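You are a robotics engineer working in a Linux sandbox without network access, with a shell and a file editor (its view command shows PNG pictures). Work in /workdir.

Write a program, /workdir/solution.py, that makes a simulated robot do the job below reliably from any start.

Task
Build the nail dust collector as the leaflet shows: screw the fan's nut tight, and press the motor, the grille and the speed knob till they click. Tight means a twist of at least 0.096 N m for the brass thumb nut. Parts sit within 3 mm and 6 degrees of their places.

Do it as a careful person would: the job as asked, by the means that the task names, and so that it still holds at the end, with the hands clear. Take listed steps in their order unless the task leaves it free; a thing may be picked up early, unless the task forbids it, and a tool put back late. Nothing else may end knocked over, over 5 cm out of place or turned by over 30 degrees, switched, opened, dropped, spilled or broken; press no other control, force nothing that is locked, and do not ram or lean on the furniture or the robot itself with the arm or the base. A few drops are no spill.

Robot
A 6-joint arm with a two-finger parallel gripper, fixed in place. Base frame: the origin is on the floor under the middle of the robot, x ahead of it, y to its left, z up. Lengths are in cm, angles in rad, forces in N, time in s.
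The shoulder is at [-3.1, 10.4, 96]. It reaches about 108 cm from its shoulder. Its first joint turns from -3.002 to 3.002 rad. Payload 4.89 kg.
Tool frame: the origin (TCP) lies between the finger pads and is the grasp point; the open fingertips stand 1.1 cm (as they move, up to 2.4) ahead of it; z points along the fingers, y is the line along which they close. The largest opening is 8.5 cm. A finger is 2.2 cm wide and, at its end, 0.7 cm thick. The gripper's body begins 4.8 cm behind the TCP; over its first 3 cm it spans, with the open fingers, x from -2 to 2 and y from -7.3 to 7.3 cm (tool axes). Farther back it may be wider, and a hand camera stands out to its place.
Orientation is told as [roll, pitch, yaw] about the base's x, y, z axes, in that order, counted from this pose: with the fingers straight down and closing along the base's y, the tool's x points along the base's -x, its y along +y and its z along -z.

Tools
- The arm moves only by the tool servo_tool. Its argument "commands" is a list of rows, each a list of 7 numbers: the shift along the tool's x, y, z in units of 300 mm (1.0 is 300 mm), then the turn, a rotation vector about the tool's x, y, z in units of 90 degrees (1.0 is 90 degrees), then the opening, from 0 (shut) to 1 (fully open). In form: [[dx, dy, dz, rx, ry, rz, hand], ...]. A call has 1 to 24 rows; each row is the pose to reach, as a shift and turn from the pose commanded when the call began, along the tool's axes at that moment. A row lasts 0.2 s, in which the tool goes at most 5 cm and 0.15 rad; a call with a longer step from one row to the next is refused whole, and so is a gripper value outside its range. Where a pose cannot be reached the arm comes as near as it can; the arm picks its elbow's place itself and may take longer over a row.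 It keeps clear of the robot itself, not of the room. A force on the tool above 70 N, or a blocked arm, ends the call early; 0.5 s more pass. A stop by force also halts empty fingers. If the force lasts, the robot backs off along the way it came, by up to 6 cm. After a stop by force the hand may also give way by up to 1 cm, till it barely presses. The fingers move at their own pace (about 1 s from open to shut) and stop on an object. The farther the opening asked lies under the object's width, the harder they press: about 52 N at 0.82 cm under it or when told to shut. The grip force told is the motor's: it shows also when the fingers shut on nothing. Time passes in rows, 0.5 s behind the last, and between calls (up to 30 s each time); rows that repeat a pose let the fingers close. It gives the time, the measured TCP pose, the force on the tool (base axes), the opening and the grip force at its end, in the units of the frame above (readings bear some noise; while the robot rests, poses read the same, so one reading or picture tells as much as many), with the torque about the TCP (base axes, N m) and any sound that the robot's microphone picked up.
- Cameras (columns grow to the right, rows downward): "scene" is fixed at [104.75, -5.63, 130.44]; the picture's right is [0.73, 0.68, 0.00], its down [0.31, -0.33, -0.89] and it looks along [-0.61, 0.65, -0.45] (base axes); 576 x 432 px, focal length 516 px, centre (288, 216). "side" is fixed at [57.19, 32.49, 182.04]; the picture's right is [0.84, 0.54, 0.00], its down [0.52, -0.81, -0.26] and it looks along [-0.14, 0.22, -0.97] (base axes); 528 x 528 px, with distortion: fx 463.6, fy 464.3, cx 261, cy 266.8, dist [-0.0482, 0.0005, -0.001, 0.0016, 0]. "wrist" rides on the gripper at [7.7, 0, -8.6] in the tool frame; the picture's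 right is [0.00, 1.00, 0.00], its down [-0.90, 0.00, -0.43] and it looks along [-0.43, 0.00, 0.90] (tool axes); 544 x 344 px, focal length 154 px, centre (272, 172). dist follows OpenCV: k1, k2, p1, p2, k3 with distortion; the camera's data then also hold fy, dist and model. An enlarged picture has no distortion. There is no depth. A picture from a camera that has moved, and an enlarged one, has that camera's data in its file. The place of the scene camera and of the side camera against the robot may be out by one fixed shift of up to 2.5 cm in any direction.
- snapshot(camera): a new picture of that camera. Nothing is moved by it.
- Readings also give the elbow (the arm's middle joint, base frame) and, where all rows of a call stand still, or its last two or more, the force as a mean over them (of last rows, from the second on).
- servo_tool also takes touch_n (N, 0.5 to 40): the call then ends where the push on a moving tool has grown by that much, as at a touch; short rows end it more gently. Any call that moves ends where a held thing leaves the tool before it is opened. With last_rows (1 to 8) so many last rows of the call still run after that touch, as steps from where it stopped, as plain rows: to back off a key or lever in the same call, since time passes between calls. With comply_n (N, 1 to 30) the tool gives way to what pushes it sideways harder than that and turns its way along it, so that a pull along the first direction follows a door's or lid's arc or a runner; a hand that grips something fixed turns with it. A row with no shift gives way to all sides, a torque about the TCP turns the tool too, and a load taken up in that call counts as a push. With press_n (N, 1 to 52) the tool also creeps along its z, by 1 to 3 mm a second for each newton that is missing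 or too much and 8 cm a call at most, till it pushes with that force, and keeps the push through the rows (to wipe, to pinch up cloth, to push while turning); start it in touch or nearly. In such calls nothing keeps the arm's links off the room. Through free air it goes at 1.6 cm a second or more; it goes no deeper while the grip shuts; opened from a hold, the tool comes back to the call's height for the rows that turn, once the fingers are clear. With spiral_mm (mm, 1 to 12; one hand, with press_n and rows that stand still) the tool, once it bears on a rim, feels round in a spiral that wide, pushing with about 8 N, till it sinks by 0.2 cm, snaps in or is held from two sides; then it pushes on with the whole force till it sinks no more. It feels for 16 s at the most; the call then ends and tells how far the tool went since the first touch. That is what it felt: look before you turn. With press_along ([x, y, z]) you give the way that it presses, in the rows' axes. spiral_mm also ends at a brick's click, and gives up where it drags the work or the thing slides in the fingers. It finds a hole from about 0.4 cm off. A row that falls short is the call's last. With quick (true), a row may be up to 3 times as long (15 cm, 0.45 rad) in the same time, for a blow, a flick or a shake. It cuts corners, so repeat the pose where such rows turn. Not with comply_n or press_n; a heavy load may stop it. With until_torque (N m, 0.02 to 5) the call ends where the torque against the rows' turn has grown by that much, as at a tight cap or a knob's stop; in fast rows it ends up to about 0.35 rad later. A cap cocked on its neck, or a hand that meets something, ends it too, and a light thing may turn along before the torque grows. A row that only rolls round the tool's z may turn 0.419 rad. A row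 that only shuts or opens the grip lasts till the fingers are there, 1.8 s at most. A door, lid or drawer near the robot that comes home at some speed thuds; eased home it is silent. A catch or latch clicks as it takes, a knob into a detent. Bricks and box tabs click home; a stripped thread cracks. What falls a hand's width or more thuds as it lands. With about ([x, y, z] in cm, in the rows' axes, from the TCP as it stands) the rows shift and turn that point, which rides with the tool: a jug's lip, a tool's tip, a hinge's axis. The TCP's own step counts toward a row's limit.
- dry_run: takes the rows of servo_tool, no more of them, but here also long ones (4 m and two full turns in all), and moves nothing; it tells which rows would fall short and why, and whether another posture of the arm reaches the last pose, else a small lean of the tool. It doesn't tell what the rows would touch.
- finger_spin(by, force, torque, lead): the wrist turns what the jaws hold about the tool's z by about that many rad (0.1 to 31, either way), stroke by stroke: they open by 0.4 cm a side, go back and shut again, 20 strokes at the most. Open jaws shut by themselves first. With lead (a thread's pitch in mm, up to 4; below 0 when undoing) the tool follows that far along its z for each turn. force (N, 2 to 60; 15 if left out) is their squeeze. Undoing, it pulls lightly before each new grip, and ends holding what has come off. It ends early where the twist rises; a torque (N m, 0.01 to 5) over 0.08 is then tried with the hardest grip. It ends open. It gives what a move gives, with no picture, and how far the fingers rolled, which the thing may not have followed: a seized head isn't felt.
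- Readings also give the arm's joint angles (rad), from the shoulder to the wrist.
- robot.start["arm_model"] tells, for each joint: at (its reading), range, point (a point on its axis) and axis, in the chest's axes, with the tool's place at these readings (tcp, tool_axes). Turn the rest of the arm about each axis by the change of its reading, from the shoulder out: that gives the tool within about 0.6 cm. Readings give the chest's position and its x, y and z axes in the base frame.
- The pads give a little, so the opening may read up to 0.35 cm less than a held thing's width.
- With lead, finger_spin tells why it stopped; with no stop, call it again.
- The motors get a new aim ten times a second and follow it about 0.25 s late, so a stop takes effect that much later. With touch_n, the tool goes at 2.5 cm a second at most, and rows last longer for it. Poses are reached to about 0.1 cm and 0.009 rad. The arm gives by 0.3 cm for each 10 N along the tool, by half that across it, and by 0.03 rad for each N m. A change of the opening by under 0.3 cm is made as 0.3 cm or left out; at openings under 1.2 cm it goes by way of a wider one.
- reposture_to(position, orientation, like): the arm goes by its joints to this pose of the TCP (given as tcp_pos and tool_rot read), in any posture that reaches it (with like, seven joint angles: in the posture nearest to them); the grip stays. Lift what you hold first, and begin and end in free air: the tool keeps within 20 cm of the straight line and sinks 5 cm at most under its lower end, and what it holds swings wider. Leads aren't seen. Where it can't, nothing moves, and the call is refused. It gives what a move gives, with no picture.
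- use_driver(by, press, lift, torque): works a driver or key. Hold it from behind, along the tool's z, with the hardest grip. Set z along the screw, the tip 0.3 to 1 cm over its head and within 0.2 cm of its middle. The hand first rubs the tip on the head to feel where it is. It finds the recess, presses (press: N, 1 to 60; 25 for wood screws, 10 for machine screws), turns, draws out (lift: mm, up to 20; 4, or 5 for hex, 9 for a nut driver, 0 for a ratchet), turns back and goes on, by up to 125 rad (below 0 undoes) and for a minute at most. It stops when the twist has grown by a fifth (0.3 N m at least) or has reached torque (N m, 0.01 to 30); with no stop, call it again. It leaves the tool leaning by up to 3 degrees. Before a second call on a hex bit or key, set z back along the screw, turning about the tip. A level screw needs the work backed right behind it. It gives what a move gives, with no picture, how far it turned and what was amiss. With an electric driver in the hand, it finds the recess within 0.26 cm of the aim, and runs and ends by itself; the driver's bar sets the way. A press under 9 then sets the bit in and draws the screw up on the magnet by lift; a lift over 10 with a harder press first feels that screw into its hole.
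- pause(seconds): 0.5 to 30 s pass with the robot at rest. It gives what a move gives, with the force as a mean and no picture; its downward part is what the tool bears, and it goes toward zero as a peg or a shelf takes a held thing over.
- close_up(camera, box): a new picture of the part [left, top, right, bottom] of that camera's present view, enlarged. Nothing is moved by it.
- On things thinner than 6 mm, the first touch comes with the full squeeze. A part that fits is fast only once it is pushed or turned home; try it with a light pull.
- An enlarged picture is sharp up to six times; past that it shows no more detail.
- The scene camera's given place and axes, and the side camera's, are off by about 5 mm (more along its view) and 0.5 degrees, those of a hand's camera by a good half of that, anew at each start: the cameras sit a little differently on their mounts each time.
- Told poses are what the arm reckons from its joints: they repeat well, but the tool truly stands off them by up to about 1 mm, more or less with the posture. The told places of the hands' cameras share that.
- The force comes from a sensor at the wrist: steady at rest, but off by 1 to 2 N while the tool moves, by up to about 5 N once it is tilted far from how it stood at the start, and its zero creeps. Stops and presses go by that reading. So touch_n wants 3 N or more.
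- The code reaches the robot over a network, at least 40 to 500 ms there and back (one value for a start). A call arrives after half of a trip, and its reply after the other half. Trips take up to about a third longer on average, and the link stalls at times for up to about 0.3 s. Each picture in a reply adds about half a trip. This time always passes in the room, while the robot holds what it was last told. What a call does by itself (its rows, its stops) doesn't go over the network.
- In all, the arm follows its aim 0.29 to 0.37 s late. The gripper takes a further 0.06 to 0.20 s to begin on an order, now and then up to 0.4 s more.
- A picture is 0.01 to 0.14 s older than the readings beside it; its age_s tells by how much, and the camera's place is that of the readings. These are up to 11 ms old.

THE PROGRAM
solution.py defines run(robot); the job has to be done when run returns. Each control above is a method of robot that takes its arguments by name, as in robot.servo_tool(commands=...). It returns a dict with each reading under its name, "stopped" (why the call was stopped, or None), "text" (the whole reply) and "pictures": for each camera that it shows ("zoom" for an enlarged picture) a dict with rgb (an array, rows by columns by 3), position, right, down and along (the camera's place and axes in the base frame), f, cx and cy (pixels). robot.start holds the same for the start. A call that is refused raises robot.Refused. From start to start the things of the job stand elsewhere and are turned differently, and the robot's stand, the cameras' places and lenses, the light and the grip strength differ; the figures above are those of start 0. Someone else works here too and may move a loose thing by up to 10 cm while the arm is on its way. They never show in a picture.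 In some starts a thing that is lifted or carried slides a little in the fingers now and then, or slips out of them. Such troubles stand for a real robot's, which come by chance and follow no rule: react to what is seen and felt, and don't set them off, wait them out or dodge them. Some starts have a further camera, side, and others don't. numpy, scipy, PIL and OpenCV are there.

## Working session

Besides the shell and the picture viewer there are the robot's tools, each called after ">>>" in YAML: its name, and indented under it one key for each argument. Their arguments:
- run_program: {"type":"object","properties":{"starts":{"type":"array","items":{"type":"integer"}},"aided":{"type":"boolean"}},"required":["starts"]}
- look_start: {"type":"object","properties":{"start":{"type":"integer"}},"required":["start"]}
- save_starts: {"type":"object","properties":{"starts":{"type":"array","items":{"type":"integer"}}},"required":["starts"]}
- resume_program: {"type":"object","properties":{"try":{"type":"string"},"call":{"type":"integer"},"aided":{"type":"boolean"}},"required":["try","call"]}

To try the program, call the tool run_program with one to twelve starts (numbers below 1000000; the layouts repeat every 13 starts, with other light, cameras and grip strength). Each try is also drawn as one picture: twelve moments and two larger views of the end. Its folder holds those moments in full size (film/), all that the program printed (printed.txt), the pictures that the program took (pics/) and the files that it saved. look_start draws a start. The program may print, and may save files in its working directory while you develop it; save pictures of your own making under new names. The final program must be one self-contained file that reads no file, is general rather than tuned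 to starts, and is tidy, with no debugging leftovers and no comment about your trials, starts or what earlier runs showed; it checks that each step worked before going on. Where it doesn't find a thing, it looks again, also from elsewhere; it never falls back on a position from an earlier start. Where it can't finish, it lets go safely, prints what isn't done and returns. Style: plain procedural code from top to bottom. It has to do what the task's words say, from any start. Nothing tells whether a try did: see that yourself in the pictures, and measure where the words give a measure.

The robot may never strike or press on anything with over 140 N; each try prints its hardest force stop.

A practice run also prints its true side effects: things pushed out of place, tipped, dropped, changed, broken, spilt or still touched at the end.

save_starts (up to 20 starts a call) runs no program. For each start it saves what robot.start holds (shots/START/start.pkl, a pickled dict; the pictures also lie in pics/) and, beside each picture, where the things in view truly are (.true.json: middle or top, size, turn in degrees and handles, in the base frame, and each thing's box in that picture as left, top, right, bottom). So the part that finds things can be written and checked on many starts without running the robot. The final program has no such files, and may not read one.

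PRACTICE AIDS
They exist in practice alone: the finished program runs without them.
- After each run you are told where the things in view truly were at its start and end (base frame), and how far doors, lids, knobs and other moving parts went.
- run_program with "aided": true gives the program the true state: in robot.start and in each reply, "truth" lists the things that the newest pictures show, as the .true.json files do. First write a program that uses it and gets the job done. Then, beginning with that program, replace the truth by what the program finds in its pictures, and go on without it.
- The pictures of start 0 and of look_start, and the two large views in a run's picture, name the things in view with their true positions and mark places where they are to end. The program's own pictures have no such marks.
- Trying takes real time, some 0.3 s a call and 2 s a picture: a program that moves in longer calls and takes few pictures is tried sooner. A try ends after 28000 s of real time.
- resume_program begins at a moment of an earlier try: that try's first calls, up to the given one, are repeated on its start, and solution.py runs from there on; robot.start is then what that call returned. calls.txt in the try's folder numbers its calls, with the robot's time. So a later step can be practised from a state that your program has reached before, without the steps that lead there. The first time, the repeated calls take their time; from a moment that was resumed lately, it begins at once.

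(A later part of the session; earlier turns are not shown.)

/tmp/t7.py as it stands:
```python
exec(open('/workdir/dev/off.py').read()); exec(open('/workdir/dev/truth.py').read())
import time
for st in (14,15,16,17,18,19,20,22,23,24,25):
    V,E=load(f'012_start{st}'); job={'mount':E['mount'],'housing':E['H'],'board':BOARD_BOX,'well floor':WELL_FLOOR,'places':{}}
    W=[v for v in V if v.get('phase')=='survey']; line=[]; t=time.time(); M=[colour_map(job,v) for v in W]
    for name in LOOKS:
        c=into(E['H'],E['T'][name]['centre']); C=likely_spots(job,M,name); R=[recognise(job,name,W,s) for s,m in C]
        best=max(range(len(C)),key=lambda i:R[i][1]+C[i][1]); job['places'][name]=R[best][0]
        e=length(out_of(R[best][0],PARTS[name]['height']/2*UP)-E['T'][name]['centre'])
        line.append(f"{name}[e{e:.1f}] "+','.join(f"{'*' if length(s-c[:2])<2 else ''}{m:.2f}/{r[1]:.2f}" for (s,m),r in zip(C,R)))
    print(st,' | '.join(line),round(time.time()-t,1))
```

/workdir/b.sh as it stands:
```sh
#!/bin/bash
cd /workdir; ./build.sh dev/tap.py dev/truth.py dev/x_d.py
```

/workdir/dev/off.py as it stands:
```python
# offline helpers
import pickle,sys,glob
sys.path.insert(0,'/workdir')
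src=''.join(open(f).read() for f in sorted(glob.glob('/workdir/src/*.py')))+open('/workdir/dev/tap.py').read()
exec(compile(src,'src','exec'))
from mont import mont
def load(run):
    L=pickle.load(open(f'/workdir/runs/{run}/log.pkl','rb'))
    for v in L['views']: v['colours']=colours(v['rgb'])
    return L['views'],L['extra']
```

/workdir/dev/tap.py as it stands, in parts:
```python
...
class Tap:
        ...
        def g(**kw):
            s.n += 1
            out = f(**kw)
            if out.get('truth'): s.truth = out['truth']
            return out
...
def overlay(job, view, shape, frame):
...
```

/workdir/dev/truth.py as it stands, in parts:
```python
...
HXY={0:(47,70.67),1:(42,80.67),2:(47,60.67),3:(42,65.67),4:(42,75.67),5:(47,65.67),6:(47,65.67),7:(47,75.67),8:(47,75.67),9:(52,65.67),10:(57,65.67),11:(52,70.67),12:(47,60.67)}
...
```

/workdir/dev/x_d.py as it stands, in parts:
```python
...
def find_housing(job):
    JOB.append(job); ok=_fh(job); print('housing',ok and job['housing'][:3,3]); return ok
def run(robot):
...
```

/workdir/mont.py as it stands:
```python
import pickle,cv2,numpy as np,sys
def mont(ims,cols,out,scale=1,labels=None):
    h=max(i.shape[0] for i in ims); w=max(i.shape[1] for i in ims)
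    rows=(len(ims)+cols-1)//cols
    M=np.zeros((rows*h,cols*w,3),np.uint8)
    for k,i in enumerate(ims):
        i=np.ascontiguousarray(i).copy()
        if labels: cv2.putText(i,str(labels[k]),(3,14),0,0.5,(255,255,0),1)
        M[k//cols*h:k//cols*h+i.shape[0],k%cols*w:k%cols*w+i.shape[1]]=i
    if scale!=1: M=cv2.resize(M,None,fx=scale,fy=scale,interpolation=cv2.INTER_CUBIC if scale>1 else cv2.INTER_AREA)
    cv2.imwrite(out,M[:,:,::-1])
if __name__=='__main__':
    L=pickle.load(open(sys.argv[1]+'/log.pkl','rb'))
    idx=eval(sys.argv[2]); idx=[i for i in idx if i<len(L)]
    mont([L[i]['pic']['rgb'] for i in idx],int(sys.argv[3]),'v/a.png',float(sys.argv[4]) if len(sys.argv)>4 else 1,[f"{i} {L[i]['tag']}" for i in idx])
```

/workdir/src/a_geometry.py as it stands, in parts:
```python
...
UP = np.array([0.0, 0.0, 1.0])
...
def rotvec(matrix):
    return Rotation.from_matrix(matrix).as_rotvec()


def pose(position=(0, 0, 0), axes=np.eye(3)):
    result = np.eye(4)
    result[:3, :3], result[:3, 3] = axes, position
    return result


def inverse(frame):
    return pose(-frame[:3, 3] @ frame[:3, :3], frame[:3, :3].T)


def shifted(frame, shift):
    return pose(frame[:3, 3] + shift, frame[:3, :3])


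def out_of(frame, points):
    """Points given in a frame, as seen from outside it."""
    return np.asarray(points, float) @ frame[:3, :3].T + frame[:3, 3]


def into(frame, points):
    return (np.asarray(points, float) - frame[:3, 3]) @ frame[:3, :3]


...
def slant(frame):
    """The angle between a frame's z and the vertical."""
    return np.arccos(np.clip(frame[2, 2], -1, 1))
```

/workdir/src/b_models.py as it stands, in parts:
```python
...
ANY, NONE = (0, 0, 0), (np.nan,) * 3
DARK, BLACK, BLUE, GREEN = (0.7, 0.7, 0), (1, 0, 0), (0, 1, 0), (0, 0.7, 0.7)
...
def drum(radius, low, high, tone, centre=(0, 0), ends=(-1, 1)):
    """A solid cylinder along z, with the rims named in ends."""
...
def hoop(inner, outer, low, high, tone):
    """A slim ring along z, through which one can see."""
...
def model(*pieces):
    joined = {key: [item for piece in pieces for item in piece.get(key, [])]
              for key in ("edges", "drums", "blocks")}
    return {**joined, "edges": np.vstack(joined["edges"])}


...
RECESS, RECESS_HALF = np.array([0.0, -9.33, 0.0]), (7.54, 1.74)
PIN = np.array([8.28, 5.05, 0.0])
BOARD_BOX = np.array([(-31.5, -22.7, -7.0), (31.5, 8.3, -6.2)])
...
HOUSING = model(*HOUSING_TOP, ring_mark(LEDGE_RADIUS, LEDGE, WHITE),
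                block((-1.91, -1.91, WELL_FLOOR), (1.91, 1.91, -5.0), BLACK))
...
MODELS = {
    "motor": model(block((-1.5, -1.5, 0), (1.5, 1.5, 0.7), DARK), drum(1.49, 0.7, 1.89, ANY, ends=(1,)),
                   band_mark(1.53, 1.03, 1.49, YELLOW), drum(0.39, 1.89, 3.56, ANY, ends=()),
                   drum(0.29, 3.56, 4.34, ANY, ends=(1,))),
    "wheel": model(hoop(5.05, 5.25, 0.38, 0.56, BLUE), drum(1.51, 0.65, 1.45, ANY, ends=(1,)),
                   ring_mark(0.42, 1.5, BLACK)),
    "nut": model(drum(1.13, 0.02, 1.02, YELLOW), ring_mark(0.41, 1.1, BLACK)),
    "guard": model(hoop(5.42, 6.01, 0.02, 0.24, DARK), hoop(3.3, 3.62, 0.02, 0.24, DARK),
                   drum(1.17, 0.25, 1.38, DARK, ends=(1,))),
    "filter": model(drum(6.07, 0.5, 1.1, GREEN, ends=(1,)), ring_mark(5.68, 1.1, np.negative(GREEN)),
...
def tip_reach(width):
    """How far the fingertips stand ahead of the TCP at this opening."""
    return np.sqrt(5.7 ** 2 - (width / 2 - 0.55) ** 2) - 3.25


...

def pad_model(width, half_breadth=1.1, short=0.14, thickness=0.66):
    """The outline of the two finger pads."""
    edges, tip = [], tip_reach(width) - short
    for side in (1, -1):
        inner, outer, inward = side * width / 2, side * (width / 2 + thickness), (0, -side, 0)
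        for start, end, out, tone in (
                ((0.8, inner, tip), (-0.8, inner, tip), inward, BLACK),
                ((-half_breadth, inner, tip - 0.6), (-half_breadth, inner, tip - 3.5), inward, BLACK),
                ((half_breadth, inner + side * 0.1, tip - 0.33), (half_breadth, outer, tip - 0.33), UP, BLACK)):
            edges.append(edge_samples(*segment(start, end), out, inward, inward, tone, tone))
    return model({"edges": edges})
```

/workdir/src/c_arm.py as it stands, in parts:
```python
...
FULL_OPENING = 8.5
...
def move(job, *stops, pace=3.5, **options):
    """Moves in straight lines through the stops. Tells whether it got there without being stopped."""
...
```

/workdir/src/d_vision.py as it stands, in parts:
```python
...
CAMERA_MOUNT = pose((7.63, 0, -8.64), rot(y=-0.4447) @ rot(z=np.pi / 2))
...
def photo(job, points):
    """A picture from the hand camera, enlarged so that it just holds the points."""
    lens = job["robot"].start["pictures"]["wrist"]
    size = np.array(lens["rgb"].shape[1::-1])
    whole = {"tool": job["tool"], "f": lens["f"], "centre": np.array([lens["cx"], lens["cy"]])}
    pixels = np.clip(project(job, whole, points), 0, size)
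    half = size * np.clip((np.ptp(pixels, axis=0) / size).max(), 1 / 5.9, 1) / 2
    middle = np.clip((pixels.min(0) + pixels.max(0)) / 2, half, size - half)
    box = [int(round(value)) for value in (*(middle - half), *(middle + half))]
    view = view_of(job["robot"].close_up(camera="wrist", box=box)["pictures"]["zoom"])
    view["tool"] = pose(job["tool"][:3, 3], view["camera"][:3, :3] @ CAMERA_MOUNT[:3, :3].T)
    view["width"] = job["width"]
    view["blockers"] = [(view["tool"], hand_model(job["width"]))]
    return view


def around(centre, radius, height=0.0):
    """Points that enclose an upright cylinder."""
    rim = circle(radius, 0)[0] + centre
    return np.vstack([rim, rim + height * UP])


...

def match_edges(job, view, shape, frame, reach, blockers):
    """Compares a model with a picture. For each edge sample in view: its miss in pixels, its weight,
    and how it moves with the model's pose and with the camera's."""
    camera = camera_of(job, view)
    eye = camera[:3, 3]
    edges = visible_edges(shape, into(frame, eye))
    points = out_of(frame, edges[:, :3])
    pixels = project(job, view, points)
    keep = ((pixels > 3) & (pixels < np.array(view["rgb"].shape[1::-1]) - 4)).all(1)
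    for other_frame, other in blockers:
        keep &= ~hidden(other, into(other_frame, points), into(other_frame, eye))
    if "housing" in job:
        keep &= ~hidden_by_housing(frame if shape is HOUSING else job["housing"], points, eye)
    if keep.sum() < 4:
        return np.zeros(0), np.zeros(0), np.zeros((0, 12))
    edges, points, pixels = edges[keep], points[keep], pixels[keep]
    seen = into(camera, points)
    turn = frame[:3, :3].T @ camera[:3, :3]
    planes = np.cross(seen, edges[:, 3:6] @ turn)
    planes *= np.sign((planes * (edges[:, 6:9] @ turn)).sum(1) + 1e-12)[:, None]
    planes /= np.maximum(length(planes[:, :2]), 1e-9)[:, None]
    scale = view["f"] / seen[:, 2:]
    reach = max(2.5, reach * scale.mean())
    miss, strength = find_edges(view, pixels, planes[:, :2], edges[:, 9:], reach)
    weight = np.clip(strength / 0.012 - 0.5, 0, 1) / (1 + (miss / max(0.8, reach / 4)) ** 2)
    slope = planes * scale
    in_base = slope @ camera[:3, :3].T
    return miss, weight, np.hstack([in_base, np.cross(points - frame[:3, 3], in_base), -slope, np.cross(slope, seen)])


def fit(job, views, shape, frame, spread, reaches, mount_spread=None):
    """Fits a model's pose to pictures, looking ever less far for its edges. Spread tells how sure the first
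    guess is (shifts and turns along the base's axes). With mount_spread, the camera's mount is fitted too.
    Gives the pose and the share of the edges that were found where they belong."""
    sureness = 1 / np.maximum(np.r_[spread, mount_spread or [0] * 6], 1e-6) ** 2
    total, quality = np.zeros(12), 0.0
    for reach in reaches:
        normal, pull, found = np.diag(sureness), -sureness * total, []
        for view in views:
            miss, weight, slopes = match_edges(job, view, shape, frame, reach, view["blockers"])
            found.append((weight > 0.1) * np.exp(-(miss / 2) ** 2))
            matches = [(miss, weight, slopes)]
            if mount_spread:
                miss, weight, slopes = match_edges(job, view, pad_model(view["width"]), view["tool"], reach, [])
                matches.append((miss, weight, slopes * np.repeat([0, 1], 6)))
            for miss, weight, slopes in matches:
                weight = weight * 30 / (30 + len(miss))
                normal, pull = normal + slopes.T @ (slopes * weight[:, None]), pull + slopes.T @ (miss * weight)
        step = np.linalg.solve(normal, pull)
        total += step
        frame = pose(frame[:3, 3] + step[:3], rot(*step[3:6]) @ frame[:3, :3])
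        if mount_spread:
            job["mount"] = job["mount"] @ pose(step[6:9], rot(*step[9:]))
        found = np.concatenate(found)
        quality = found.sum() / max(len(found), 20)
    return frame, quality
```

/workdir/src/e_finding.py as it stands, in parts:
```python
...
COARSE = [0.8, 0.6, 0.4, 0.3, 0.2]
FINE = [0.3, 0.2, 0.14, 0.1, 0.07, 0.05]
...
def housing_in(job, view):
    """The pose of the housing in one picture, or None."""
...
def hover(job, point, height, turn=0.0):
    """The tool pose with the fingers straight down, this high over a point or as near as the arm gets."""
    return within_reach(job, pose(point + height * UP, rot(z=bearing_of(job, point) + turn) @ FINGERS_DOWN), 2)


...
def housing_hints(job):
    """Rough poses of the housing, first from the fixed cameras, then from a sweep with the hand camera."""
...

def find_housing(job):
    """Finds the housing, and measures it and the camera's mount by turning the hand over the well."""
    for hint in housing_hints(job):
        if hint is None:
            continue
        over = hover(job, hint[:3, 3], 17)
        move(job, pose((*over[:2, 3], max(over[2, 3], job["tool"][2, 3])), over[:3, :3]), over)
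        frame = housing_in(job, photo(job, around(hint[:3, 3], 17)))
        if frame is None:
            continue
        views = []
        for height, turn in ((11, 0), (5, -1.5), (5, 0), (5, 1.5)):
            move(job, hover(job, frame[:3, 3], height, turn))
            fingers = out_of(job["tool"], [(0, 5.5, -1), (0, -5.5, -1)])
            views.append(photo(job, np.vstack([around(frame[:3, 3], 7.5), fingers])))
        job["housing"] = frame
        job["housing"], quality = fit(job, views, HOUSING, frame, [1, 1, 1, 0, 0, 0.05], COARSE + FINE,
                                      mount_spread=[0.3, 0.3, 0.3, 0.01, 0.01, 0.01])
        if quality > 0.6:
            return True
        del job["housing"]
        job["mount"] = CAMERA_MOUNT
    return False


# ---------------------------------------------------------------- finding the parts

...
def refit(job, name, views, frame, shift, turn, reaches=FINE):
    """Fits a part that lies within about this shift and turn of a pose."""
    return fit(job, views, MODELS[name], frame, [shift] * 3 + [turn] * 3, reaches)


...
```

>>> run_program:
  starts: [0,1]
  aided: true

```text
start 0: the program ran to its end; ended at 480 s after 147 calls; force stops 0; side effects: none; picture: runs/013_start0/film.png
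truly, at the start (base frame, cm): fan wheel middle [17.2, 53.7, 75.5], turned 59.0 degrees; finger guard middle [73.8, 74.2, 75.5], turned -142.0 degrees; pleated filter middle [26.1, 73.0, 76.0], turned -57.0 degrees; wrist pad middle [36.9, 51.1, 76.0], turned -148.0 degrees; fan motor middle [51.3, 45.2, 76.1], turned -123.0 degrees; brass thumb nut middle [57.7, 53.0, 75.3], turned 67.0 degrees; top grille middle [71.6, 51.8, 75.9], turned 50.0 degrees; speed knob middle [60.3, 66.6, 75.7], turned 88.0 degrees
truly, at the end (base frame, cm): fan wheel middle [47.0, 70.9, 78.1], turned 39.0 degrees; finger guard middle [73.8, 74.2, 75.5], turned -142.0 degrees; pleated filter middle [26.1, 73.0, 76.0], turned -57.0 degrees; wrist pad middle [36.9, 51.1, 76.0], turned -148.0 degrees; fan motor middle [47.0, 70.7, 77.6], turned 180.0 degrees; brass thumb nut middle [47.0, 70.7, 79.4], turned 46.0 degrees; top grille middle [71.6, 51.8, 75.9], turned 50.0 degrees; speed knob middle [60.3, 66.6, 75.7], turned 88.0 degrees; dust collector housing middle [47.0, 68.4, 78.4], turned 0.0 degrees; brown parts board middle [47.0, 63.5, 74.4], turned 0.0 degrees; dust collector leaflet middle [36.0, 94.4, 87.3], turned -6.0 degrees
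solution.py:1295: RuntimeWarning: invalid value encountered in arccos
  print('  plan',None if g is None else f"lean {np.degrees(np.arccos(-g[0][2,2])):.0f} roll {posture(job,g[0])['roll']:.1f} w {g[1]}",'final' if final else 'REST')
Not done: finger guard, filter, grille, speed knob, wrist pad. 147

start 1: the program ran to its end; ended at 424 s after 158 calls; force stops 0; side effects: none; picture: runs/013_start1/film.png
truly, at the start (base frame, cm): fan wheel middle [14.8, 65.3, 75.5], turned -13.0 degrees; finger guard middle [64.4, 84.1, 75.5], turned -112.0 degrees; pleated filter middle [22.9, 84.5, 76.0], turned -1.0 degrees; wrist pad middle [35.5, 62.3, 76.0], turned 3.0 degrees; fan motor middle [26.7, 71.8, 76.3], turned -145.0 degrees; brass thumb nut middle [55.3, 64.6, 75.3], turned 149.0 degrees; top grille middle [70.6, 64.9, 75.9], turned 97.0 degrees; speed knob middle [55.1, 69.8, 75.7], turned -155.0 degrees; dust collector housing middle [42.0, 78.4, 78.4], turned 0.0 degrees; brown parts board middle [42.0, 73.5, 74.4], turned 0.0 degrees
truly, at the end (base frame, cm): fan wheel middle [42.1, 80.8, 78.1], turned -30.0 degrees; finger guard middle [42.0, 80.7, 80.8], turned -112.0 degrees; pleated filter middle [22.9, 84.5, 76.0], turned -1.0 degrees; wrist pad middle [35.5, 62.3, 76.0], turned 3.0 degrees; fan motor middle [42.0, 80.7, 77.6], turned 1.0 degrees; brass thumb nut middle [42.0, 80.7, 79.4], turned 119.0 degrees; top grille middle [70.6, 64.9, 75.9], turned 97.0 degrees; speed knob middle [55.1, 69.8, 75.7], turned -155.0 degrees; dust collector housing middle [42.0, 78.4, 78.4], turned 0.0 degrees; brown parts board middle [42.0, 73.5, 74.4], turned 0.0 degrees; dust collector leaflet middle [46.7, 105.9, 87.3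], turned 2.0 degrees
solution.py:1295: RuntimeWarning: invalid value encountered in arccos
  print('  plan',None if g is None else f"lean {np.degrees(np.arccos(-g[0][2,2])):.0f} roll {posture(job,g[0])['roll']:.1f} w {g[1]}",'final' if final else 'REST')
Not done: finger guard, filter, grille, speed knob, wrist pad. 158
```

```bash
cd /workdir && cat runs/013_start0/dev.txt runs/013_start1/dev.txt | cut -c1-250
```

```text
housing [46.921 70.727 80.339]
[17] survey {}
[21] motor look True q0.83 at [  4.17 -25.49  -7.01] slant 0.00 ('err', array([-0.09,  0.05, -0.62]), 0)
  plan lean nan roll -1.0 w 2.96 final
  [26] pick ok preq 0.78 w 2.96
  [28] hand q0.78 [-0.03 -0.01  0.35] [-0.004 -0.002 -0.071]
  [30] touch [ 0.03  0.01 -5.39] F [-0.1 -0.4  0.4]
  [31] press 7  [ 0.04  0.   -5.4 ] F [-0.7 -1.6  4.8]
  [32] press 20  [ 0.08  0.01 -5.41] F [-2.7 -4.7 16.8]
  [33] press 36  [ 0.13  0.04 -5.45] F [-4.  -8.  32.1]
    [34] servo5 {'press_n': 52} e=[-0.04 -0.01 -0.11] a=0.002 F=[ -8.6 -12.8  47.7] w=2.96 heard: snap
  [34] press 52  [ 0.09  0.03 -5.56] F [ -8.6 -12.8  47.7]
[41] motor look True q0.70 at [ 0.02  0.01 -5.54] slant 0.00 ('err', array([-0.06,  0.04, -0.65]), 0)
[45] wheel look True q0.90 at [-29.75 -17.01  -6.18] slant 0.00 ('err', array([ 0.05, -0.12, -0.6 ]), 0)
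  plan lean 0 roll 0.1 w 2.88 final
  [51] pick ok preq 0.84 w 2.77
  [53] hand q0.79 [-0.02 -0.02 -0.1 ] [-0.006 -0.005 -0.   ]
  [55] touch [ 0.01  0.04 -3.57] F [-0.1 -0.6  0.3]
  [56] press 7  [ 0.02  0.05 -3.57] F [-1.8 -1.6  6.4]
[62] wheel look True q0.73 at [-0.02  0.03 -3.63] slant 0.00 ('err', array([-0.  , -0.04, -0.64]), 0)
[66] nut look True q0.86 at [ 10.65 -17.75  -6.16] slant 0.00 ('err', array([-0.05,  0.03, -0.57]), 0)
  plan lean 0 roll -0.7 w 2.18 final
  [72] pick ok preq 0.80 w 2.2
  [74] hand q0.79 [-0.01 -0.   -0.02] [-0.021  0.004 -0.   ]
  [76] touch [ 0.02 -0.05 -1.3 ] F [-0.4 -0.3  0.3]
[83] nut look True q0.74 at [ 0.08  0.02 -1.44] slant 0.00 ('err', array([-0.1 ,  0.05, -0.65]), 0)
  [86] spin tips [ 0.03   0.    -1.323] fingers rolled: 12.497 | strokes: 6
  [88] spin tips [ 0.12  -0.05  -1.643] fingers rolled: 12.235 | strokes: 8
  [91] spin tips [ 0.03   0.    -1.633] fingers rolled: 8.151 | strokes: 6 | stopped: the twist at the wrist rose to the torque asked for
  [93] spin tips [ 0.03  -0.01  -1.633] fingers rolled: 0.017 | strokes: 2 | stopped: the twist at the wrist rose to the torque asked for
[98] nut look True q0.82 at [ 0.07  0.02 -2.16] slant 0.00 ('err', array([-0.01,  0.05, -0.67]), 0)
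[102] guard look True q0.86 at [26.84  3.5  -6.23] slant 0.00 ('err', array([-0.05,  0.15, -0.64]), 0)
  plan lean 28 roll -0.1 w 2.4 final
  [104] pick FAILED preq 0.27 w 3.61
[108] guard look True q0.81 at [26.86  3.51 -6.24] slant 0.00 ('err', array([-0.04,  0.15, -0.65]), 0)
  plan lean 28 roll -0.1 w 2.4 final
  [110] pick FAILED preq 0.27 w 3.61
[114] guard look True q0.80 at [26.87  3.52 -6.25] slant 0.00 ('err', array([-0.03,  0.17, -0.66]), 0)
  plan lean 28 roll -0.1 w 2.4 final
  [116] pick FAILED preq 0.27 w 3.61
[120] guard look True q0.81 at [26.86  3.5  -6.24] slant 0.00 ('err', array([-0.03,  0.15, -0.65]), 0)
  plan lean 28 roll -0.1 w 2.4 final
  [122] pick FAILED preq 0.27 w 3.65
[126] guard look True q0.77 at [26.87  3.52 -6.27] slant 0.00 ('err', array([-0.03,  0.17, -0.68]), 0)
  plan lean 28 roll -0.1 w 2.4 final
  [128] pick FAILED preq 0.28 w 3.65
[132] guard look True q0.82 at [26.86  3.48 -6.22] slant 0.00 ('err', array([-0.03,  0.13, -0.63]), 0)
  plan lean 28 roll -0.1 w 2.4 final
  [134] pick FAILED preq 0.27 w 3.65
[138] guard look True q0.75 at [26.87  3.51 -6.25] slant 0.00 ('err', array([-0.03,  0.16, -0.66]), 0)
  plan lean 28 roll -0.1 w 2.4 final
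  [140] pick FAILED preq 0.26 w 3.57
[144] guard look True q0.66 at [26.86  3.52 -6.25] slant 0.00 ('err', array([-0.03,  0.17, -0.67]), 0)
  plan lean 28 roll -0.1 w 2.4 final
  [146] pick FAILED preq 0.27 w 3.61
Not done: finger guard, filter, grille, speed knob, wrist pad.
housing [42.035 80.692 80.982]
[17] survey {'knob': 2}
[21] motor look True q0.76 at [-13.57  -7.65  -4.75] slant 1.59 ('err', array([ 0.  ,  0.01, -0.11]), 91)
  plan lean 34 roll 0.5 w 2.96 REST
  [26] pick ok preq 0.77 w 2.92
  [29] hand q0.81 [-0.04 -0.   -0.02] [ 0.006  0.008 -0.001]
  [31] touch [  7.67 -19.58  -6.19] F [-0.3 -1.   2.7]
[37] motor look True q0.85 at [  7.61 -19.54  -6.16] slant 0.00 ('err', array([ 0.03, -0.06,  0.07]), 0)
  plan lean nan roll -0.0 w 2.96 final
  [42] pick ok preq 0.82 w 2.96
  [44] hand q0.79 [-0.09 -0.02  0.04] [ 0.001 -0.012 -0.051]
  [46] touch [ 0.04  0.06 -5.44] F [-0.3  0.7  0.8]
  [47] press 7  [ 0.05  0.06 -5.45] F [-0.8 -0.4  4.7]
  [48] press 20  [ 0.07  0.06 -5.47] F [-1.8 -3.1 16.3]
    [49] servo5 {'press_n': 36} e=[-0.03 -0.02 -0.08] a=0.002 F=[-4.5 -7.7 31.2] w=2.96 heard: snap
  [49] press 36  [ 0.03  0.05 -5.55] F [-4.5 -7.7 31.2]
[56] motor look True q0.69 at [-0.03  0.   -5.51] slant 0.00 ('err', array([ 0.01, -0.  ,  0.02]), 0)
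[60] wheel look True q0.89 at [-27.29 -15.53  -6.18] slant 0.00 ('err', array([-0.07, -0.22,  0.05]), 0)
  plan lean 0 roll -0.1 w 2.88 final
  [65] pick ok preq 0.87 w 2.75
  [67] hand q0.81 [-0.04 -0.   -0.06] [-0.01  -0.008 -0.   ]
  [69] touch [-0.02  0.04 -3.59] F [0.4 0.3 0.8]
  [70] press 7  [-0.02  0.05 -3.6 ] F [-0.5 -1.2  6. ]
[76] wheel look True q0.75 at [-0.03  0.   -3.67] slant 0.00 ('err', array([-0.1 , -0.11, -0.04]), 0)
[80] nut look True q0.87 at [ 13.3  -16.15  -6.15] slant 0.00 ('err', array([ 0.03, -0.07,  0.08]), 0)
  plan lean 0 roll -0.8 w 2.18 final
  [85] pick ok preq 0.82 w 2.28
  [87] hand q0.81 [-0.03 -0.01  0.03] [ 0.002  0.01  -0.   ]
  [89] touch [ 0.03 -0.02 -1.33] F [0.6 0.3 0.4]
[96] nut look True q0.81 at [ 0.03 -0.03 -1.48] slant 0.00 ('err', array([ 0.06, -0.04, -0.05]), 0)
  [99] spin tips [ 0.01  -0.04  -1.343] fingers rolled: 12.497 | strokes: 6
  [101] spin tips [ 0.01   0.02  -1.713] fingers rolled: 12.497 | strokes: 6
  [103] spin tips [ 0.02   0.04  -1.843] fingers rolled: 9.931 | strokes: 6 | stopped: the twist at the wrist rose to the torque asked for
  [105] spin tips [ 0.03   0.03  -1.843] fingers rolled: 0.0 | strokes: 2 | stopped: the twist at the wrist rose to the torque asked for
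[110] nut look True q0.80 at [ 0.05 -0.02 -2.16] slant 0.00 ('err', array([ 0.09, -0.03, -0.03]), 0)
[114] guard look True q0.85 at [22.42  3.47 -6.2 ] slant 0.00 ('err', array([0.06, 0.05, 0.03]), 0)
  plan lean 34 roll -0.2 w 2.4 final
  [119] pick ok preq 0.73 w 2.4
  [121] hand q0.45 [-0.03 -0.01 -0.1 ] [-0.003  0.018  0.002]
  [123] touch [ 0.04  0.02 -0.79] F [ 0.7 -0.6  1.4]
  [124] press 7  [ 0.03  0.01 -0.79] F [ 0.  -1.3  5.6]
[130] guard look False q0.18 at [ 0.03  0.01 -0.79] slant 0.01 ('err', array([ 0.06, -0.  ,  0.15]), 0)
[136] survey {}
[140] guard look False q0.18 at [-4.38  0.32 -6.01] slant 0.06 ('err', array([-4.37,  0.35, -5.08]), 0)
[148] survey {'guard': 2}
[152] guard look False q0.25 at [-4.9  -0.41 -5.43] slant 0.08 ('err', array([-4.92, -0.41, -4.5 ]), 0)
[157] guard look False q0.18 at [ 5.23 -0.59 -5.79] slant 0.17 ('err', array([ 5.15, -0.65, -4.87]), 0)
Not done: finger guard, filter, grille, speed knob, wrist pad.
```

```bash
cd /workdir && cat > /tmp/t12.py <<'EOF'
exec(open('/workdir/dev/off.py').read())
V,E=load('013_start0'); job={'mount':E['mount'],'housing':E['H']}
ims=[overlay(job,v,pad_model(v['width'])|{'blocks':[],'drums':[]},v['tool']) for v in V[2:5]]
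print(E['mount'][:3,3]-CAMERA_MOUNT[:3,3])
V,E=load('013_start1'); job={'mount':E['mount'],'housing':E['H']}
W=[v for v in V if v.get('name')=='guard' and v['n']<=130 and v['n']>119]
ims+=[overlay(job,v,MODELS['guard'],v['F']) for v in W]
mont(ims,3,'/workdir/v/a.png',1)
EOF
python3 /tmp/t12.py
```

```text
[-0.048 -0.159 -0.432]
```

View /workdir/v/a.png

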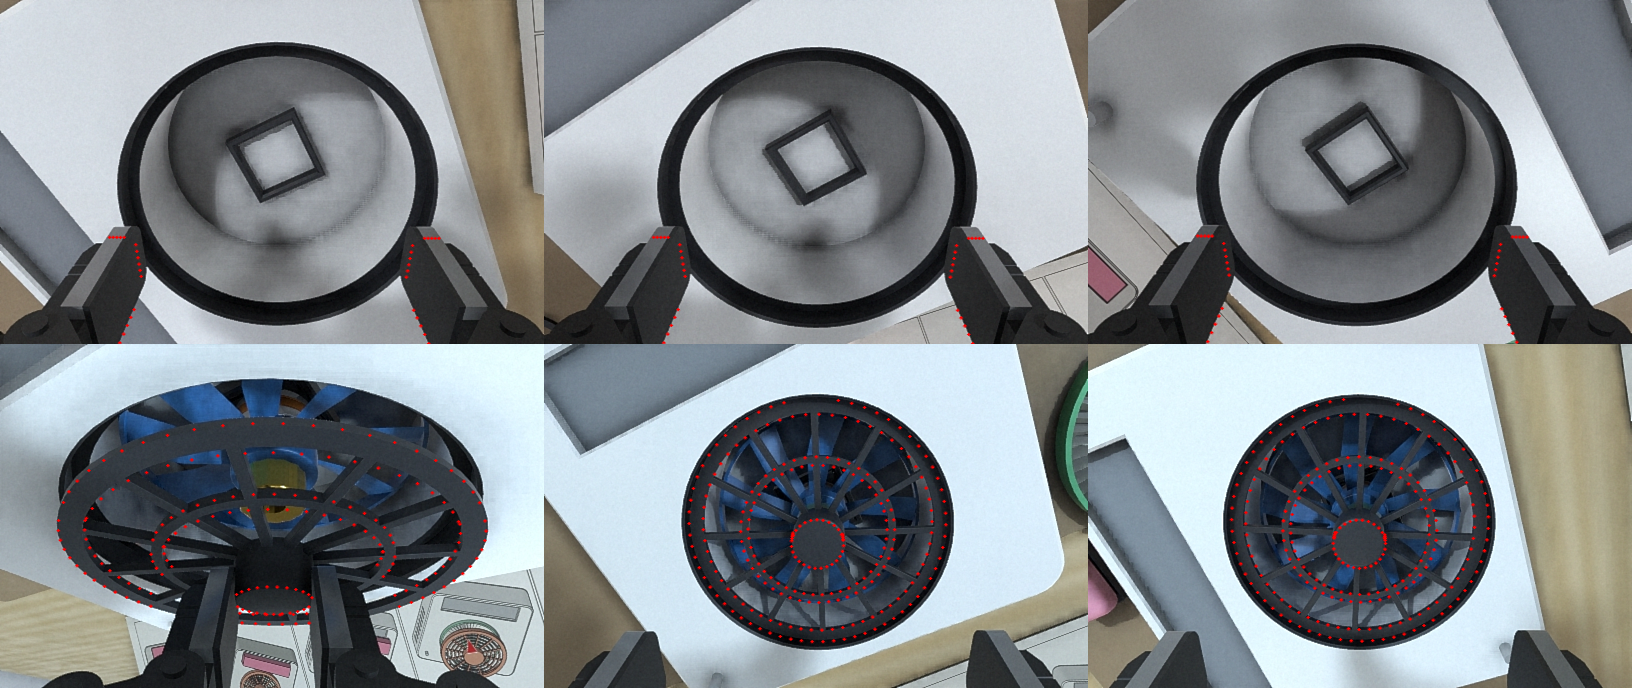

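```bash
cd /workdir && python3 - <<'EOF'
s=open('src/b_models.py').read()
s=s[:s.index('def pad_model')]
s=s.replace('''model(hoop(5.42, 6.01, 0.02, 0.24, DARK), hoop(3.3, 3.62, 0.02, 0.24, DARK),
                   drum(1.17, 0.25, 1.38, DARK, ends=(1,))),''','''model(hoop(5.42, 6.01, 0.02, 0.24, ANY), hoop(3.3, 3.62, 0.02, 0.24, ANY),
                   drum(1.17, 0.25, 1.38, ANY, ends=(1,))),''')
open('src/b_models.py','w').write(s)
s=open('src/d_vision.py').read()
s=s.replace('''            matches = [(miss, weight, slopes)]
            if mount_spread:
                miss, weight, slopes = match_edges(job, view, pad_model(view["width"]), view["tool"], reach, [])
                matches.append((miss, weight, slopes * np.repeat([0, 1], 6)))
            for miss, weight, slopes in matches:
                weight = weight * 30 / (30 + len(miss))
                normal, pull = normal + slopes.T @ (slopes * weight[:, None]), pull + slopes.T @ (miss * weight)
''','''            weight = weight * 30 / (30 + len(miss))
            normal, pull = normal + slopes.T @ (slopes * weight[:, None]), pull + slopes.T @ (miss * weight)
''')
s=s.replace('match_edges(job, view, shape, frame, reach, view["blockers"])','match_edges(job, view, shape, frame, reach)')
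s=s.replace('def match_edges(job, view, shape, frame, reach, blockers):','def match_edges(job, view, shape, frame, reach):')
s=s.replace('''    for other_frame, other in blockers:
''','''    for other_frame, other in view["blockers"]:
''')
s=s.replace('''    view["width"] = job["width"]
''','')
open('src/d_vision.py','w').write(s)
EOF
cat > /tmp/t13.py <<'EOF'
exec(open('/workdir/dev/off.py').read()); exec(open('/workdir/dev/truth.py').read())
for run in ['013_start0','013_start1']+[f'012_start{st}' for st in (14,15,16,17,18,19,20,22,23,24,25)]:
    V,E=load(run); st=int(run.split('start')[1]); job={'mount':CAMERA_MOUNT}
    F=housing_in(job,V[0]); job['housing']=F
    H,q=fit(job,V[1:5],HOUSING,F,[1,1,1,0,0,.05],COARSE+FINE,[.3,.3,.3,.01,.01,.01])
    d=inverse(CAMERA_MOUNT)@job['mount']; dz=81-H[2,3]
    print(st,H[:3,3]-[*HXY[st%13],81],'%.3f'%H[1,0],job['mount'][:3,3]-CAMERA_MOUNT[:3,3]-[0,0,dz],rotvec(d[:3,:3]),'q%.2f'%q,'| old',E['H'][:3,3]-[*HXY[st%13],81],E['mount'][:3,3]-CAMERA_MOUNT[:3,3])
    job={'mount':E['mount'],'housing':E['H']}
    W=[v for v in V if v.get('name')=='guard']
    if st==1:
        for w in (W[:2],W[2:3],W[3:4],W[4:6]):
            F,q=refit(job,'guard',w,w[0]['F'],.3,.1,COARSE[2:]+FINE); print('   guard %.2f'%q,into(E['H'],F[:3,3]),slant(F))
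EOF
python3 /tmp/t13.py; python3 /tmp/t7.py | cut -d'|' -f5,8
```

```text
0 [-0.077  0.056 -1.029] -0.004 [ 0.034 -0.116 -1.051] [-0.006  0.004  0.003] q0.91 | old [-0.079  0.057 -0.661] [-0.048 -0.159 -0.432]
1 [ 0.033  0.02  -0.053] 0.003 [-0.128  0.183 -0.04 ] [-0.007  0.002 -0.001] q0.93 | old [ 0.035  0.022 -0.018] [-0.245  0.203 -0.083]
   guard 0.91 [22.417  3.469 -6.197] 0.003152649078024654
   guard 0.84 [22.399  3.339 -6.123] 0.007362228874983896
   guard 0.78 [-0.064 -0.075  0.885] 0.007726944208457406
   guard 0.86 [-0.054 -0.027 -0.823] 0.004727773105871113
14 [-0.008  0.074 -0.451] -0.002 [-0.026 -0.014 -0.445] [ 0.004 -0.    -0.002] q0.95 | old [-0.008  0.076 -0.005] [-0.138 -0.004 -0.497]
15 [0.086 0.01  0.23 ] -0.003 [-0.052 -0.103  0.244] [ 0.002 -0.001  0.   ] q0.94 | old [ 0.085  0.012 -0.009] [-0.173 -0.084  0.189]
16 [ 0.109  0.02  -0.496] -0.004 [ 0.131 -0.189 -0.501] [ 0.003 -0.     0.001] q0.94 | old [0.105 0.025 0.031] [-0.    -0.15  -0.594]
17 [0.022 0.044 0.169] -0.003 [-0.134 -0.116  0.19 ] [0.001 0.001 0.002] q0.93 | old [0.021 0.043 0.015] [-0.255 -0.105  0.109]
18 [-0.003  0.003  0.106] -0.007 [-0.319  0.205  0.135] [-0.    -0.003 -0.003] q0.93 | old [-0.004  0.004 -0.012] [-0.382  0.159  0.113]
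19 [ 0.012 -0.003 -0.385] -0.004 [ 0.207 -0.262 -0.364] [ 0.001 -0.006 -0.001] q0.93 | old [ 0.01  -0.    -0.011] [ 0.111 -0.266 -0.403]
20 [ 0.089  0.036 -0.48 ] -0.004 [ 0.232 -0.042 -0.475] [ 0.003 -0.006 -0.002] q0.92 | old [0.089 0.039 0.014] [ 0.14  -0.038 -0.537]
22 [0.07  0.01  0.102] -0.009 [ 0.194 -0.246  0.125] [ 0.003 -0.007 -0.001] q0.93 | old [0.07  0.013 0.102] [ 0.104 -0.254 -0.024]
23 [-0.012  0.008 -0.   ] -0.004 [0.479 0.087 0.023] [0.001 0.002 0.   ] q0.93 | old [-0.013  0.01  -0.028] [ 0.351  0.087 -0.014]
24 [0.026 0.006 0.032] -0.006 [-0.266  0.031  0.057] [-0.004 -0.005 -0.003] q0.94 | old [ 0.024  0.008 -0.066] [-0.365  0.017  0.072]
25 [ 0.125  0.042 -0.125] -0.012 [-0.105  0.097 -0.1  ] [-0.003 -0.001 -0.001] q0.92 | old [ 0.123  0.045 -0.064] [-0.267  0.092 -0.12 ]
 guard[e0.1] *0.60/0.95,0.24/0.20 | motor[e0.7] *0.53/0.63 2.1
 guard[e0.3] *0.55/0.94,0.26/0.23 | motor[e0.1] *0.68/0.85 2.1
 guard[e0.2] *0.60/0.86 | motor[e0.2] *0.40/0.79 2.2
 guard[e0.2] *0.54/0.94 | motor[e0.1] *0.28/0.80,0.14/0.26 2.7
 guard[e0.3] *0.68/0.96 | motor[e0.1] *0.56/0.87 2.1
 guard[e0.2] *0.65/0.96 | motor[e0.4] *0.45/0.75 2.1
 guard[e0.2] *0.75/0.97 | motor[e0.9] *0.56/0.54 2.2
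 guard[e0.4] *0.58/0.93 | motor[e0.3] *0.28/0.76,0.12/0.22,0.12/0.53 3.3
 guard[e0.2] *0.59/0.96,0.24/0.16 | motor[e0.3] *0.29/0.72,0.16/0.36 2.7
 guard[e0.2] *0.66/0.97 | motor[e0.1] *0.49/0.86 2.0
 guard[e0.3] *0.62/0.95 | motor[e0.2] *0.49/0.79 2.1
```

```bash
cd /workdir && python3 - <<'EOF'
s=open('src/e_finding.py').read()
a=s.index('def find_housing'); b=s.index('# ---------------------------------------------------------------- finding the parts')
s=s[:a]+'''def feel_height(job):
    """Touches the housing's top with the shut fingers, and corrects its height and the camera's by what is felt."""
    job["grip"] = 0
    tool = hover(job, out_of(job["housing"], FLAT_SPOT), tip_reach(0))
    move(job, shifted(tool, 3.5 * UP))
    move(job, shifted(tool, 2 * UP), pace=0.5)
    touched = not move(job, shifted(tool, -2 * UP), pace=0.25, touch_n=4)
    error = job["tool"][2, 3] - tool[2, 3]
    job["housing"], job["mount"] = shifted(job["housing"], error * UP), shifted(job["mount"], -error * UP)
    move(job, shifted(job["tool"], 4 * UP), pace=1)
    return touched


def find_housing(job):
    """Finds the housing, and measures it and the camera's mount by turning the hand over the well."""
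    for hint in housing_hints(job):
        if hint is None:
            continue
        over = hover(job, hint[:3, 3], 17)
        move(job, pose((*over[:2, 3], max(over[2, 3], job["tool"][2, 3])), over[:3, :3]), over)
        frame = housing_in(job, photo(job, around(hint[:3, 3], 17)))
        if frame is None:
            continue
        views = []
        for height, turn, radius in ((13, 0.8, 12), (13, -0.8, 12), (5, -1.5, 7.5), (5, 0, 7.5), (5, 1.5, 7.5)):
            move(job, hover(job, frame[:3, 3], height, turn))
            views.append(photo(job, around(frame[:3, 3], radius)))
        job["housing"] = frame
        job["housing"], quality = fit(job, views, HOUSING, frame, [1, 1, 1, 0, 0, 0.05], COARSE + FINE,
                                      mount_spread=[0.3, 0.3, 0.3, 0.01, 0.01, 0.01])
        if quality > 0.6 and feel_height(job):
            return True
        del job["housing"]
        job["mount"], job["grip"] = CAMERA_MOUNT, FULL_OPENING
    return False


'''+s[b:]
open('src/e_finding.py','w').write(s)
s=open('src/b_models.py').read()
s=s.replace('PIN = np.array([8.28, 5.05, 0.0])','PIN, FLAT_SPOT = np.array([8.28, 5.05, 0.0]), np.array([-7.6, -5.0, 0.0])')
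open('src/b_models.py','w').write(s)
s=open('dev/x_d.py').read()
s=s.replace("np.arccos(-g[0][2,2])","np.arccos(min(1,-g[0][2,2]))").replace("ok and job['housing'][:3,3])","ok and (job['housing'][:3,3],round(job['housing'][1,0],4),job['mount'][:3,3]-CAMERA_MOUNT[:3,3]))")
open('dev/x_d.py','w').write(s)
EOF
./b.sh
```

```text
(no output)
```

>>> run_program:
  starts: [0,2,3,4]
  aided: true

```text
start 0: the program ran to its end; ended at 571 s after 207 calls; force stops 0; side effects: none; picture: runs/014_start0/film.png
truly, at the start (base frame, cm): fan wheel middle [17.2, 53.7, 75.5], turned 59.0 degrees; finger guard middle [73.8, 74.2, 75.5], turned -142.0 degrees; pleated filter middle [26.1, 73.0, 76.0], turned -57.0 degrees; wrist pad middle [36.9, 51.1, 76.0], turned -148.0 degrees; fan motor middle [51.3, 45.2, 76.1], turned -123.0 degrees; brass thumb nut middle [57.7, 53.0, 75.3], turned 67.0 degrees; top grille middle [71.6, 51.8, 75.9], turned 50.0 degrees; speed knob middle [60.3, 66.6, 75.7], turned 88.0 degrees
truly, at the end (base frame, cm): fan wheel middle [46.9, 70.9, 78.1], turned 44.0 degrees; finger guard middle [47.1, 70.8, 80.8], turned -142.0 degrees; pleated filter middle [47.1, 70.8, 81.6], turned -71.0 degrees; wrist pad middle [47.1, 61.4, 81.5], turned 180.0 degrees; fan motor middle [47.1, 70.7, 77.6], turned 180.0 degrees; brass thumb nut middle [47.1, 70.7, 79.4], turned 39.0 degrees; top grille middle [47.1, 70.9, 82.1], turned 64.0 degrees; speed knob middle [55.3, 75.7, 82.0], turned 29.0 degrees; dust collector housing middle [47.1, 68.4, 78.4], turned 0.0 degrees; brown parts board middle [47.0, 63.5, 74.4], turned 0.0 degrees; dust collector leaflet middle [36.0, 94.4, 87.3], turned -6.0 degrees
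The dust collector is built. 207

start 2: the program ran to its end; ended at 617 s after 240 calls; force stops 0; side effects: none; picture: runs/014_start2/film.png
truly, at the start (base frame, cm): fan wheel middle [15.5, 46.2, 75.6], turned -55.0 degrees; finger guard middle [68.2, 63.4, 75.5], turned -66.0 degrees; pleated filter middle [16.3, 64.4, 76.0], turned -172.0 degrees; wrist pad middle [33.1, 40.3, 76.0], turned -35.0 degrees; fan motor middle [30.7, 52.7, 76.3], turned 46.0 degrees; brass thumb nut middle [58.2, 45.3, 75.3], turned 160.0 degrees; top grille middle [74.6, 42.5, 75.9], turned 10.0 degrees; speed knob middle [57.4, 41.1, 75.7], turned 161.0 degrees; brown parts board middle [47.0, 53.5, 74.4], turned 0.0 degrees
truly, at the end (base frame, cm): fan wheel middle [47.1, 60.8, 78.1], turned -70.0 degrees; finger guard middle [47.0, 60.8, 80.8], turned -51.0 degrees; pleated filter middle [47.0, 60.8, 81.6], turned 158.0 degrees; wrist pad middle [47.1, 51.4, 81.5], turned 0.0 degrees; fan motor middle [47.0, 60.7, 77.6], turned 1.0 degrees; brass thumb nut middle [47.0, 60.7, 79.4], turned 120.0 degrees; top grille middle [47.0, 60.7, 82.1], turned 42.0 degrees; speed knob middle [55.2, 65.8, 82.0], turned 179.0 degrees; dust collector housing middle [47.0, 58.4, 78.4], turned 0.0 degrees; brown parts board middle [47.0, 53.5, 74.4], turned 0.0 degrees
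The dust collector is built. 240

start 3: the program ran to its end; ended at 561 s after 230 calls; force stops 0; side effects: none; picture: runs/014_start3/film.png
truly, at the start (base frame, cm): fan wheel middle [13.0, 51.6, 75.5], turned -6.0 degrees; finger guard middle [66.0, 66.5, 75.5], turned 0.0 degrees; pleated filter middle [13.7, 67.5, 76.0], turned 120.0 degrees; wrist pad middle [35.5, 47.3, 76.0], turned 3.0 degrees; fan motor middle [29.1, 61.9, 76.3], turned 63.0 degrees; brass thumb nut middle [44.5, 41.6, 74.5], turned 1.0 degrees; top grille middle [65.8, 50.7, 75.9], turned 0.0 degrees; speed knob middle [56.8, 58.0, 75.7], turned 0.0 degrees
truly, at the end (base frame, cm): fan wheel middle [42.0, 65.9, 78.1], turned -21.0 degrees; finger guard middle [42.0, 65.8, 80.8], turned 0.0 degrees; pleated filter middle [42.0, 65.7, 81.6], turned 90.0 degrees; wrist pad middle [42.1, 56.4, 81.5], turned 0.0 degrees; fan motor middle [42.0, 65.7, 77.6], turned -89.0 degrees; brass thumb nut middle [42.0, 65.7, 79.4], turned -45.0 degrees; top grille middle [42.0, 65.7, 82.1], turned 15.0 degrees; speed knob middle [50.2, 70.7, 82.0], turned 45.0 degrees; dust collector housing middle [42.0, 63.4, 78.4], turned 0.0 degrees; brown parts board middle [42.0, 58.5, 74.4], turned 0.0 degrees; dust collector leaflet middle [55.3, 87.4, 87.3], turned 5.0 degrees
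The dust collector is built. 230

start 4: the program ran to its end; ended at 598 s after 255 calls; force stops 0; side effects: none; picture: runs/014_start4/film.png
truly, at the start (base frame, cm): fan wheel middle [16.7, 54.5, 75.5], turned 67.0 degrees; finger guard middle [66.5, 79.7, 75.5], turned 0.0 degrees; pleated filter middle [20.9, 79.7, 76.0], turned 160.0 degrees; wrist pad middle [35.5, 57.3, 76.0], turned 3.0 degrees; fan motor middle [48.6, 60.6, 76.3], turned 40.0 degrees; brass thumb nut middle [54.1, 54.1, 75.3], turned -121.0 degrees; top grille middle [71.0, 57.9, 75.8], turned 165.0 degrees; speed knob middle [55.7, 61.4, 75.7], turned 161.0 degrees; brown parts board middle [42.0, 68.5, 74.4], turned 0.0 degrees; dust collector housing middle [42.0, 73.4, 78.4], turned 0.0 degrees
truly, at the end (base frame, cm): fan wheel middle [41.9, 75.8, 78.1], turned 67.0 degrees; finger guard middle [42.0, 75.7, 80.8], turned 17.0 degrees; pleated filter middle [42.1, 75.7, 81.6], turned 145.0 degrees; wrist pad middle [42.1, 66.4, 81.5], turned 0.0 degrees; fan motor middle [42.0, 75.7, 77.6], turned -1.0 degrees; brass thumb nut middle [42.0, 75.7, 79.4], turned -91.0 degrees; top grille middle [42.0, 75.7, 82.1], turned -166.0 degrees; speed knob middle [50.2, 80.7, 82.0], turned -122.0 degrees; dust collector housing middle [42.0, 73.4, 78.4], turned 0.0 degrees; brown parts board middle [42.0, 68.5, 74.4], turned 0.0 degrees; dust collector leaflet middle [43.4, 101.0, 87.3], turned -4.0 degrees
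The dust collector is built. 255
```

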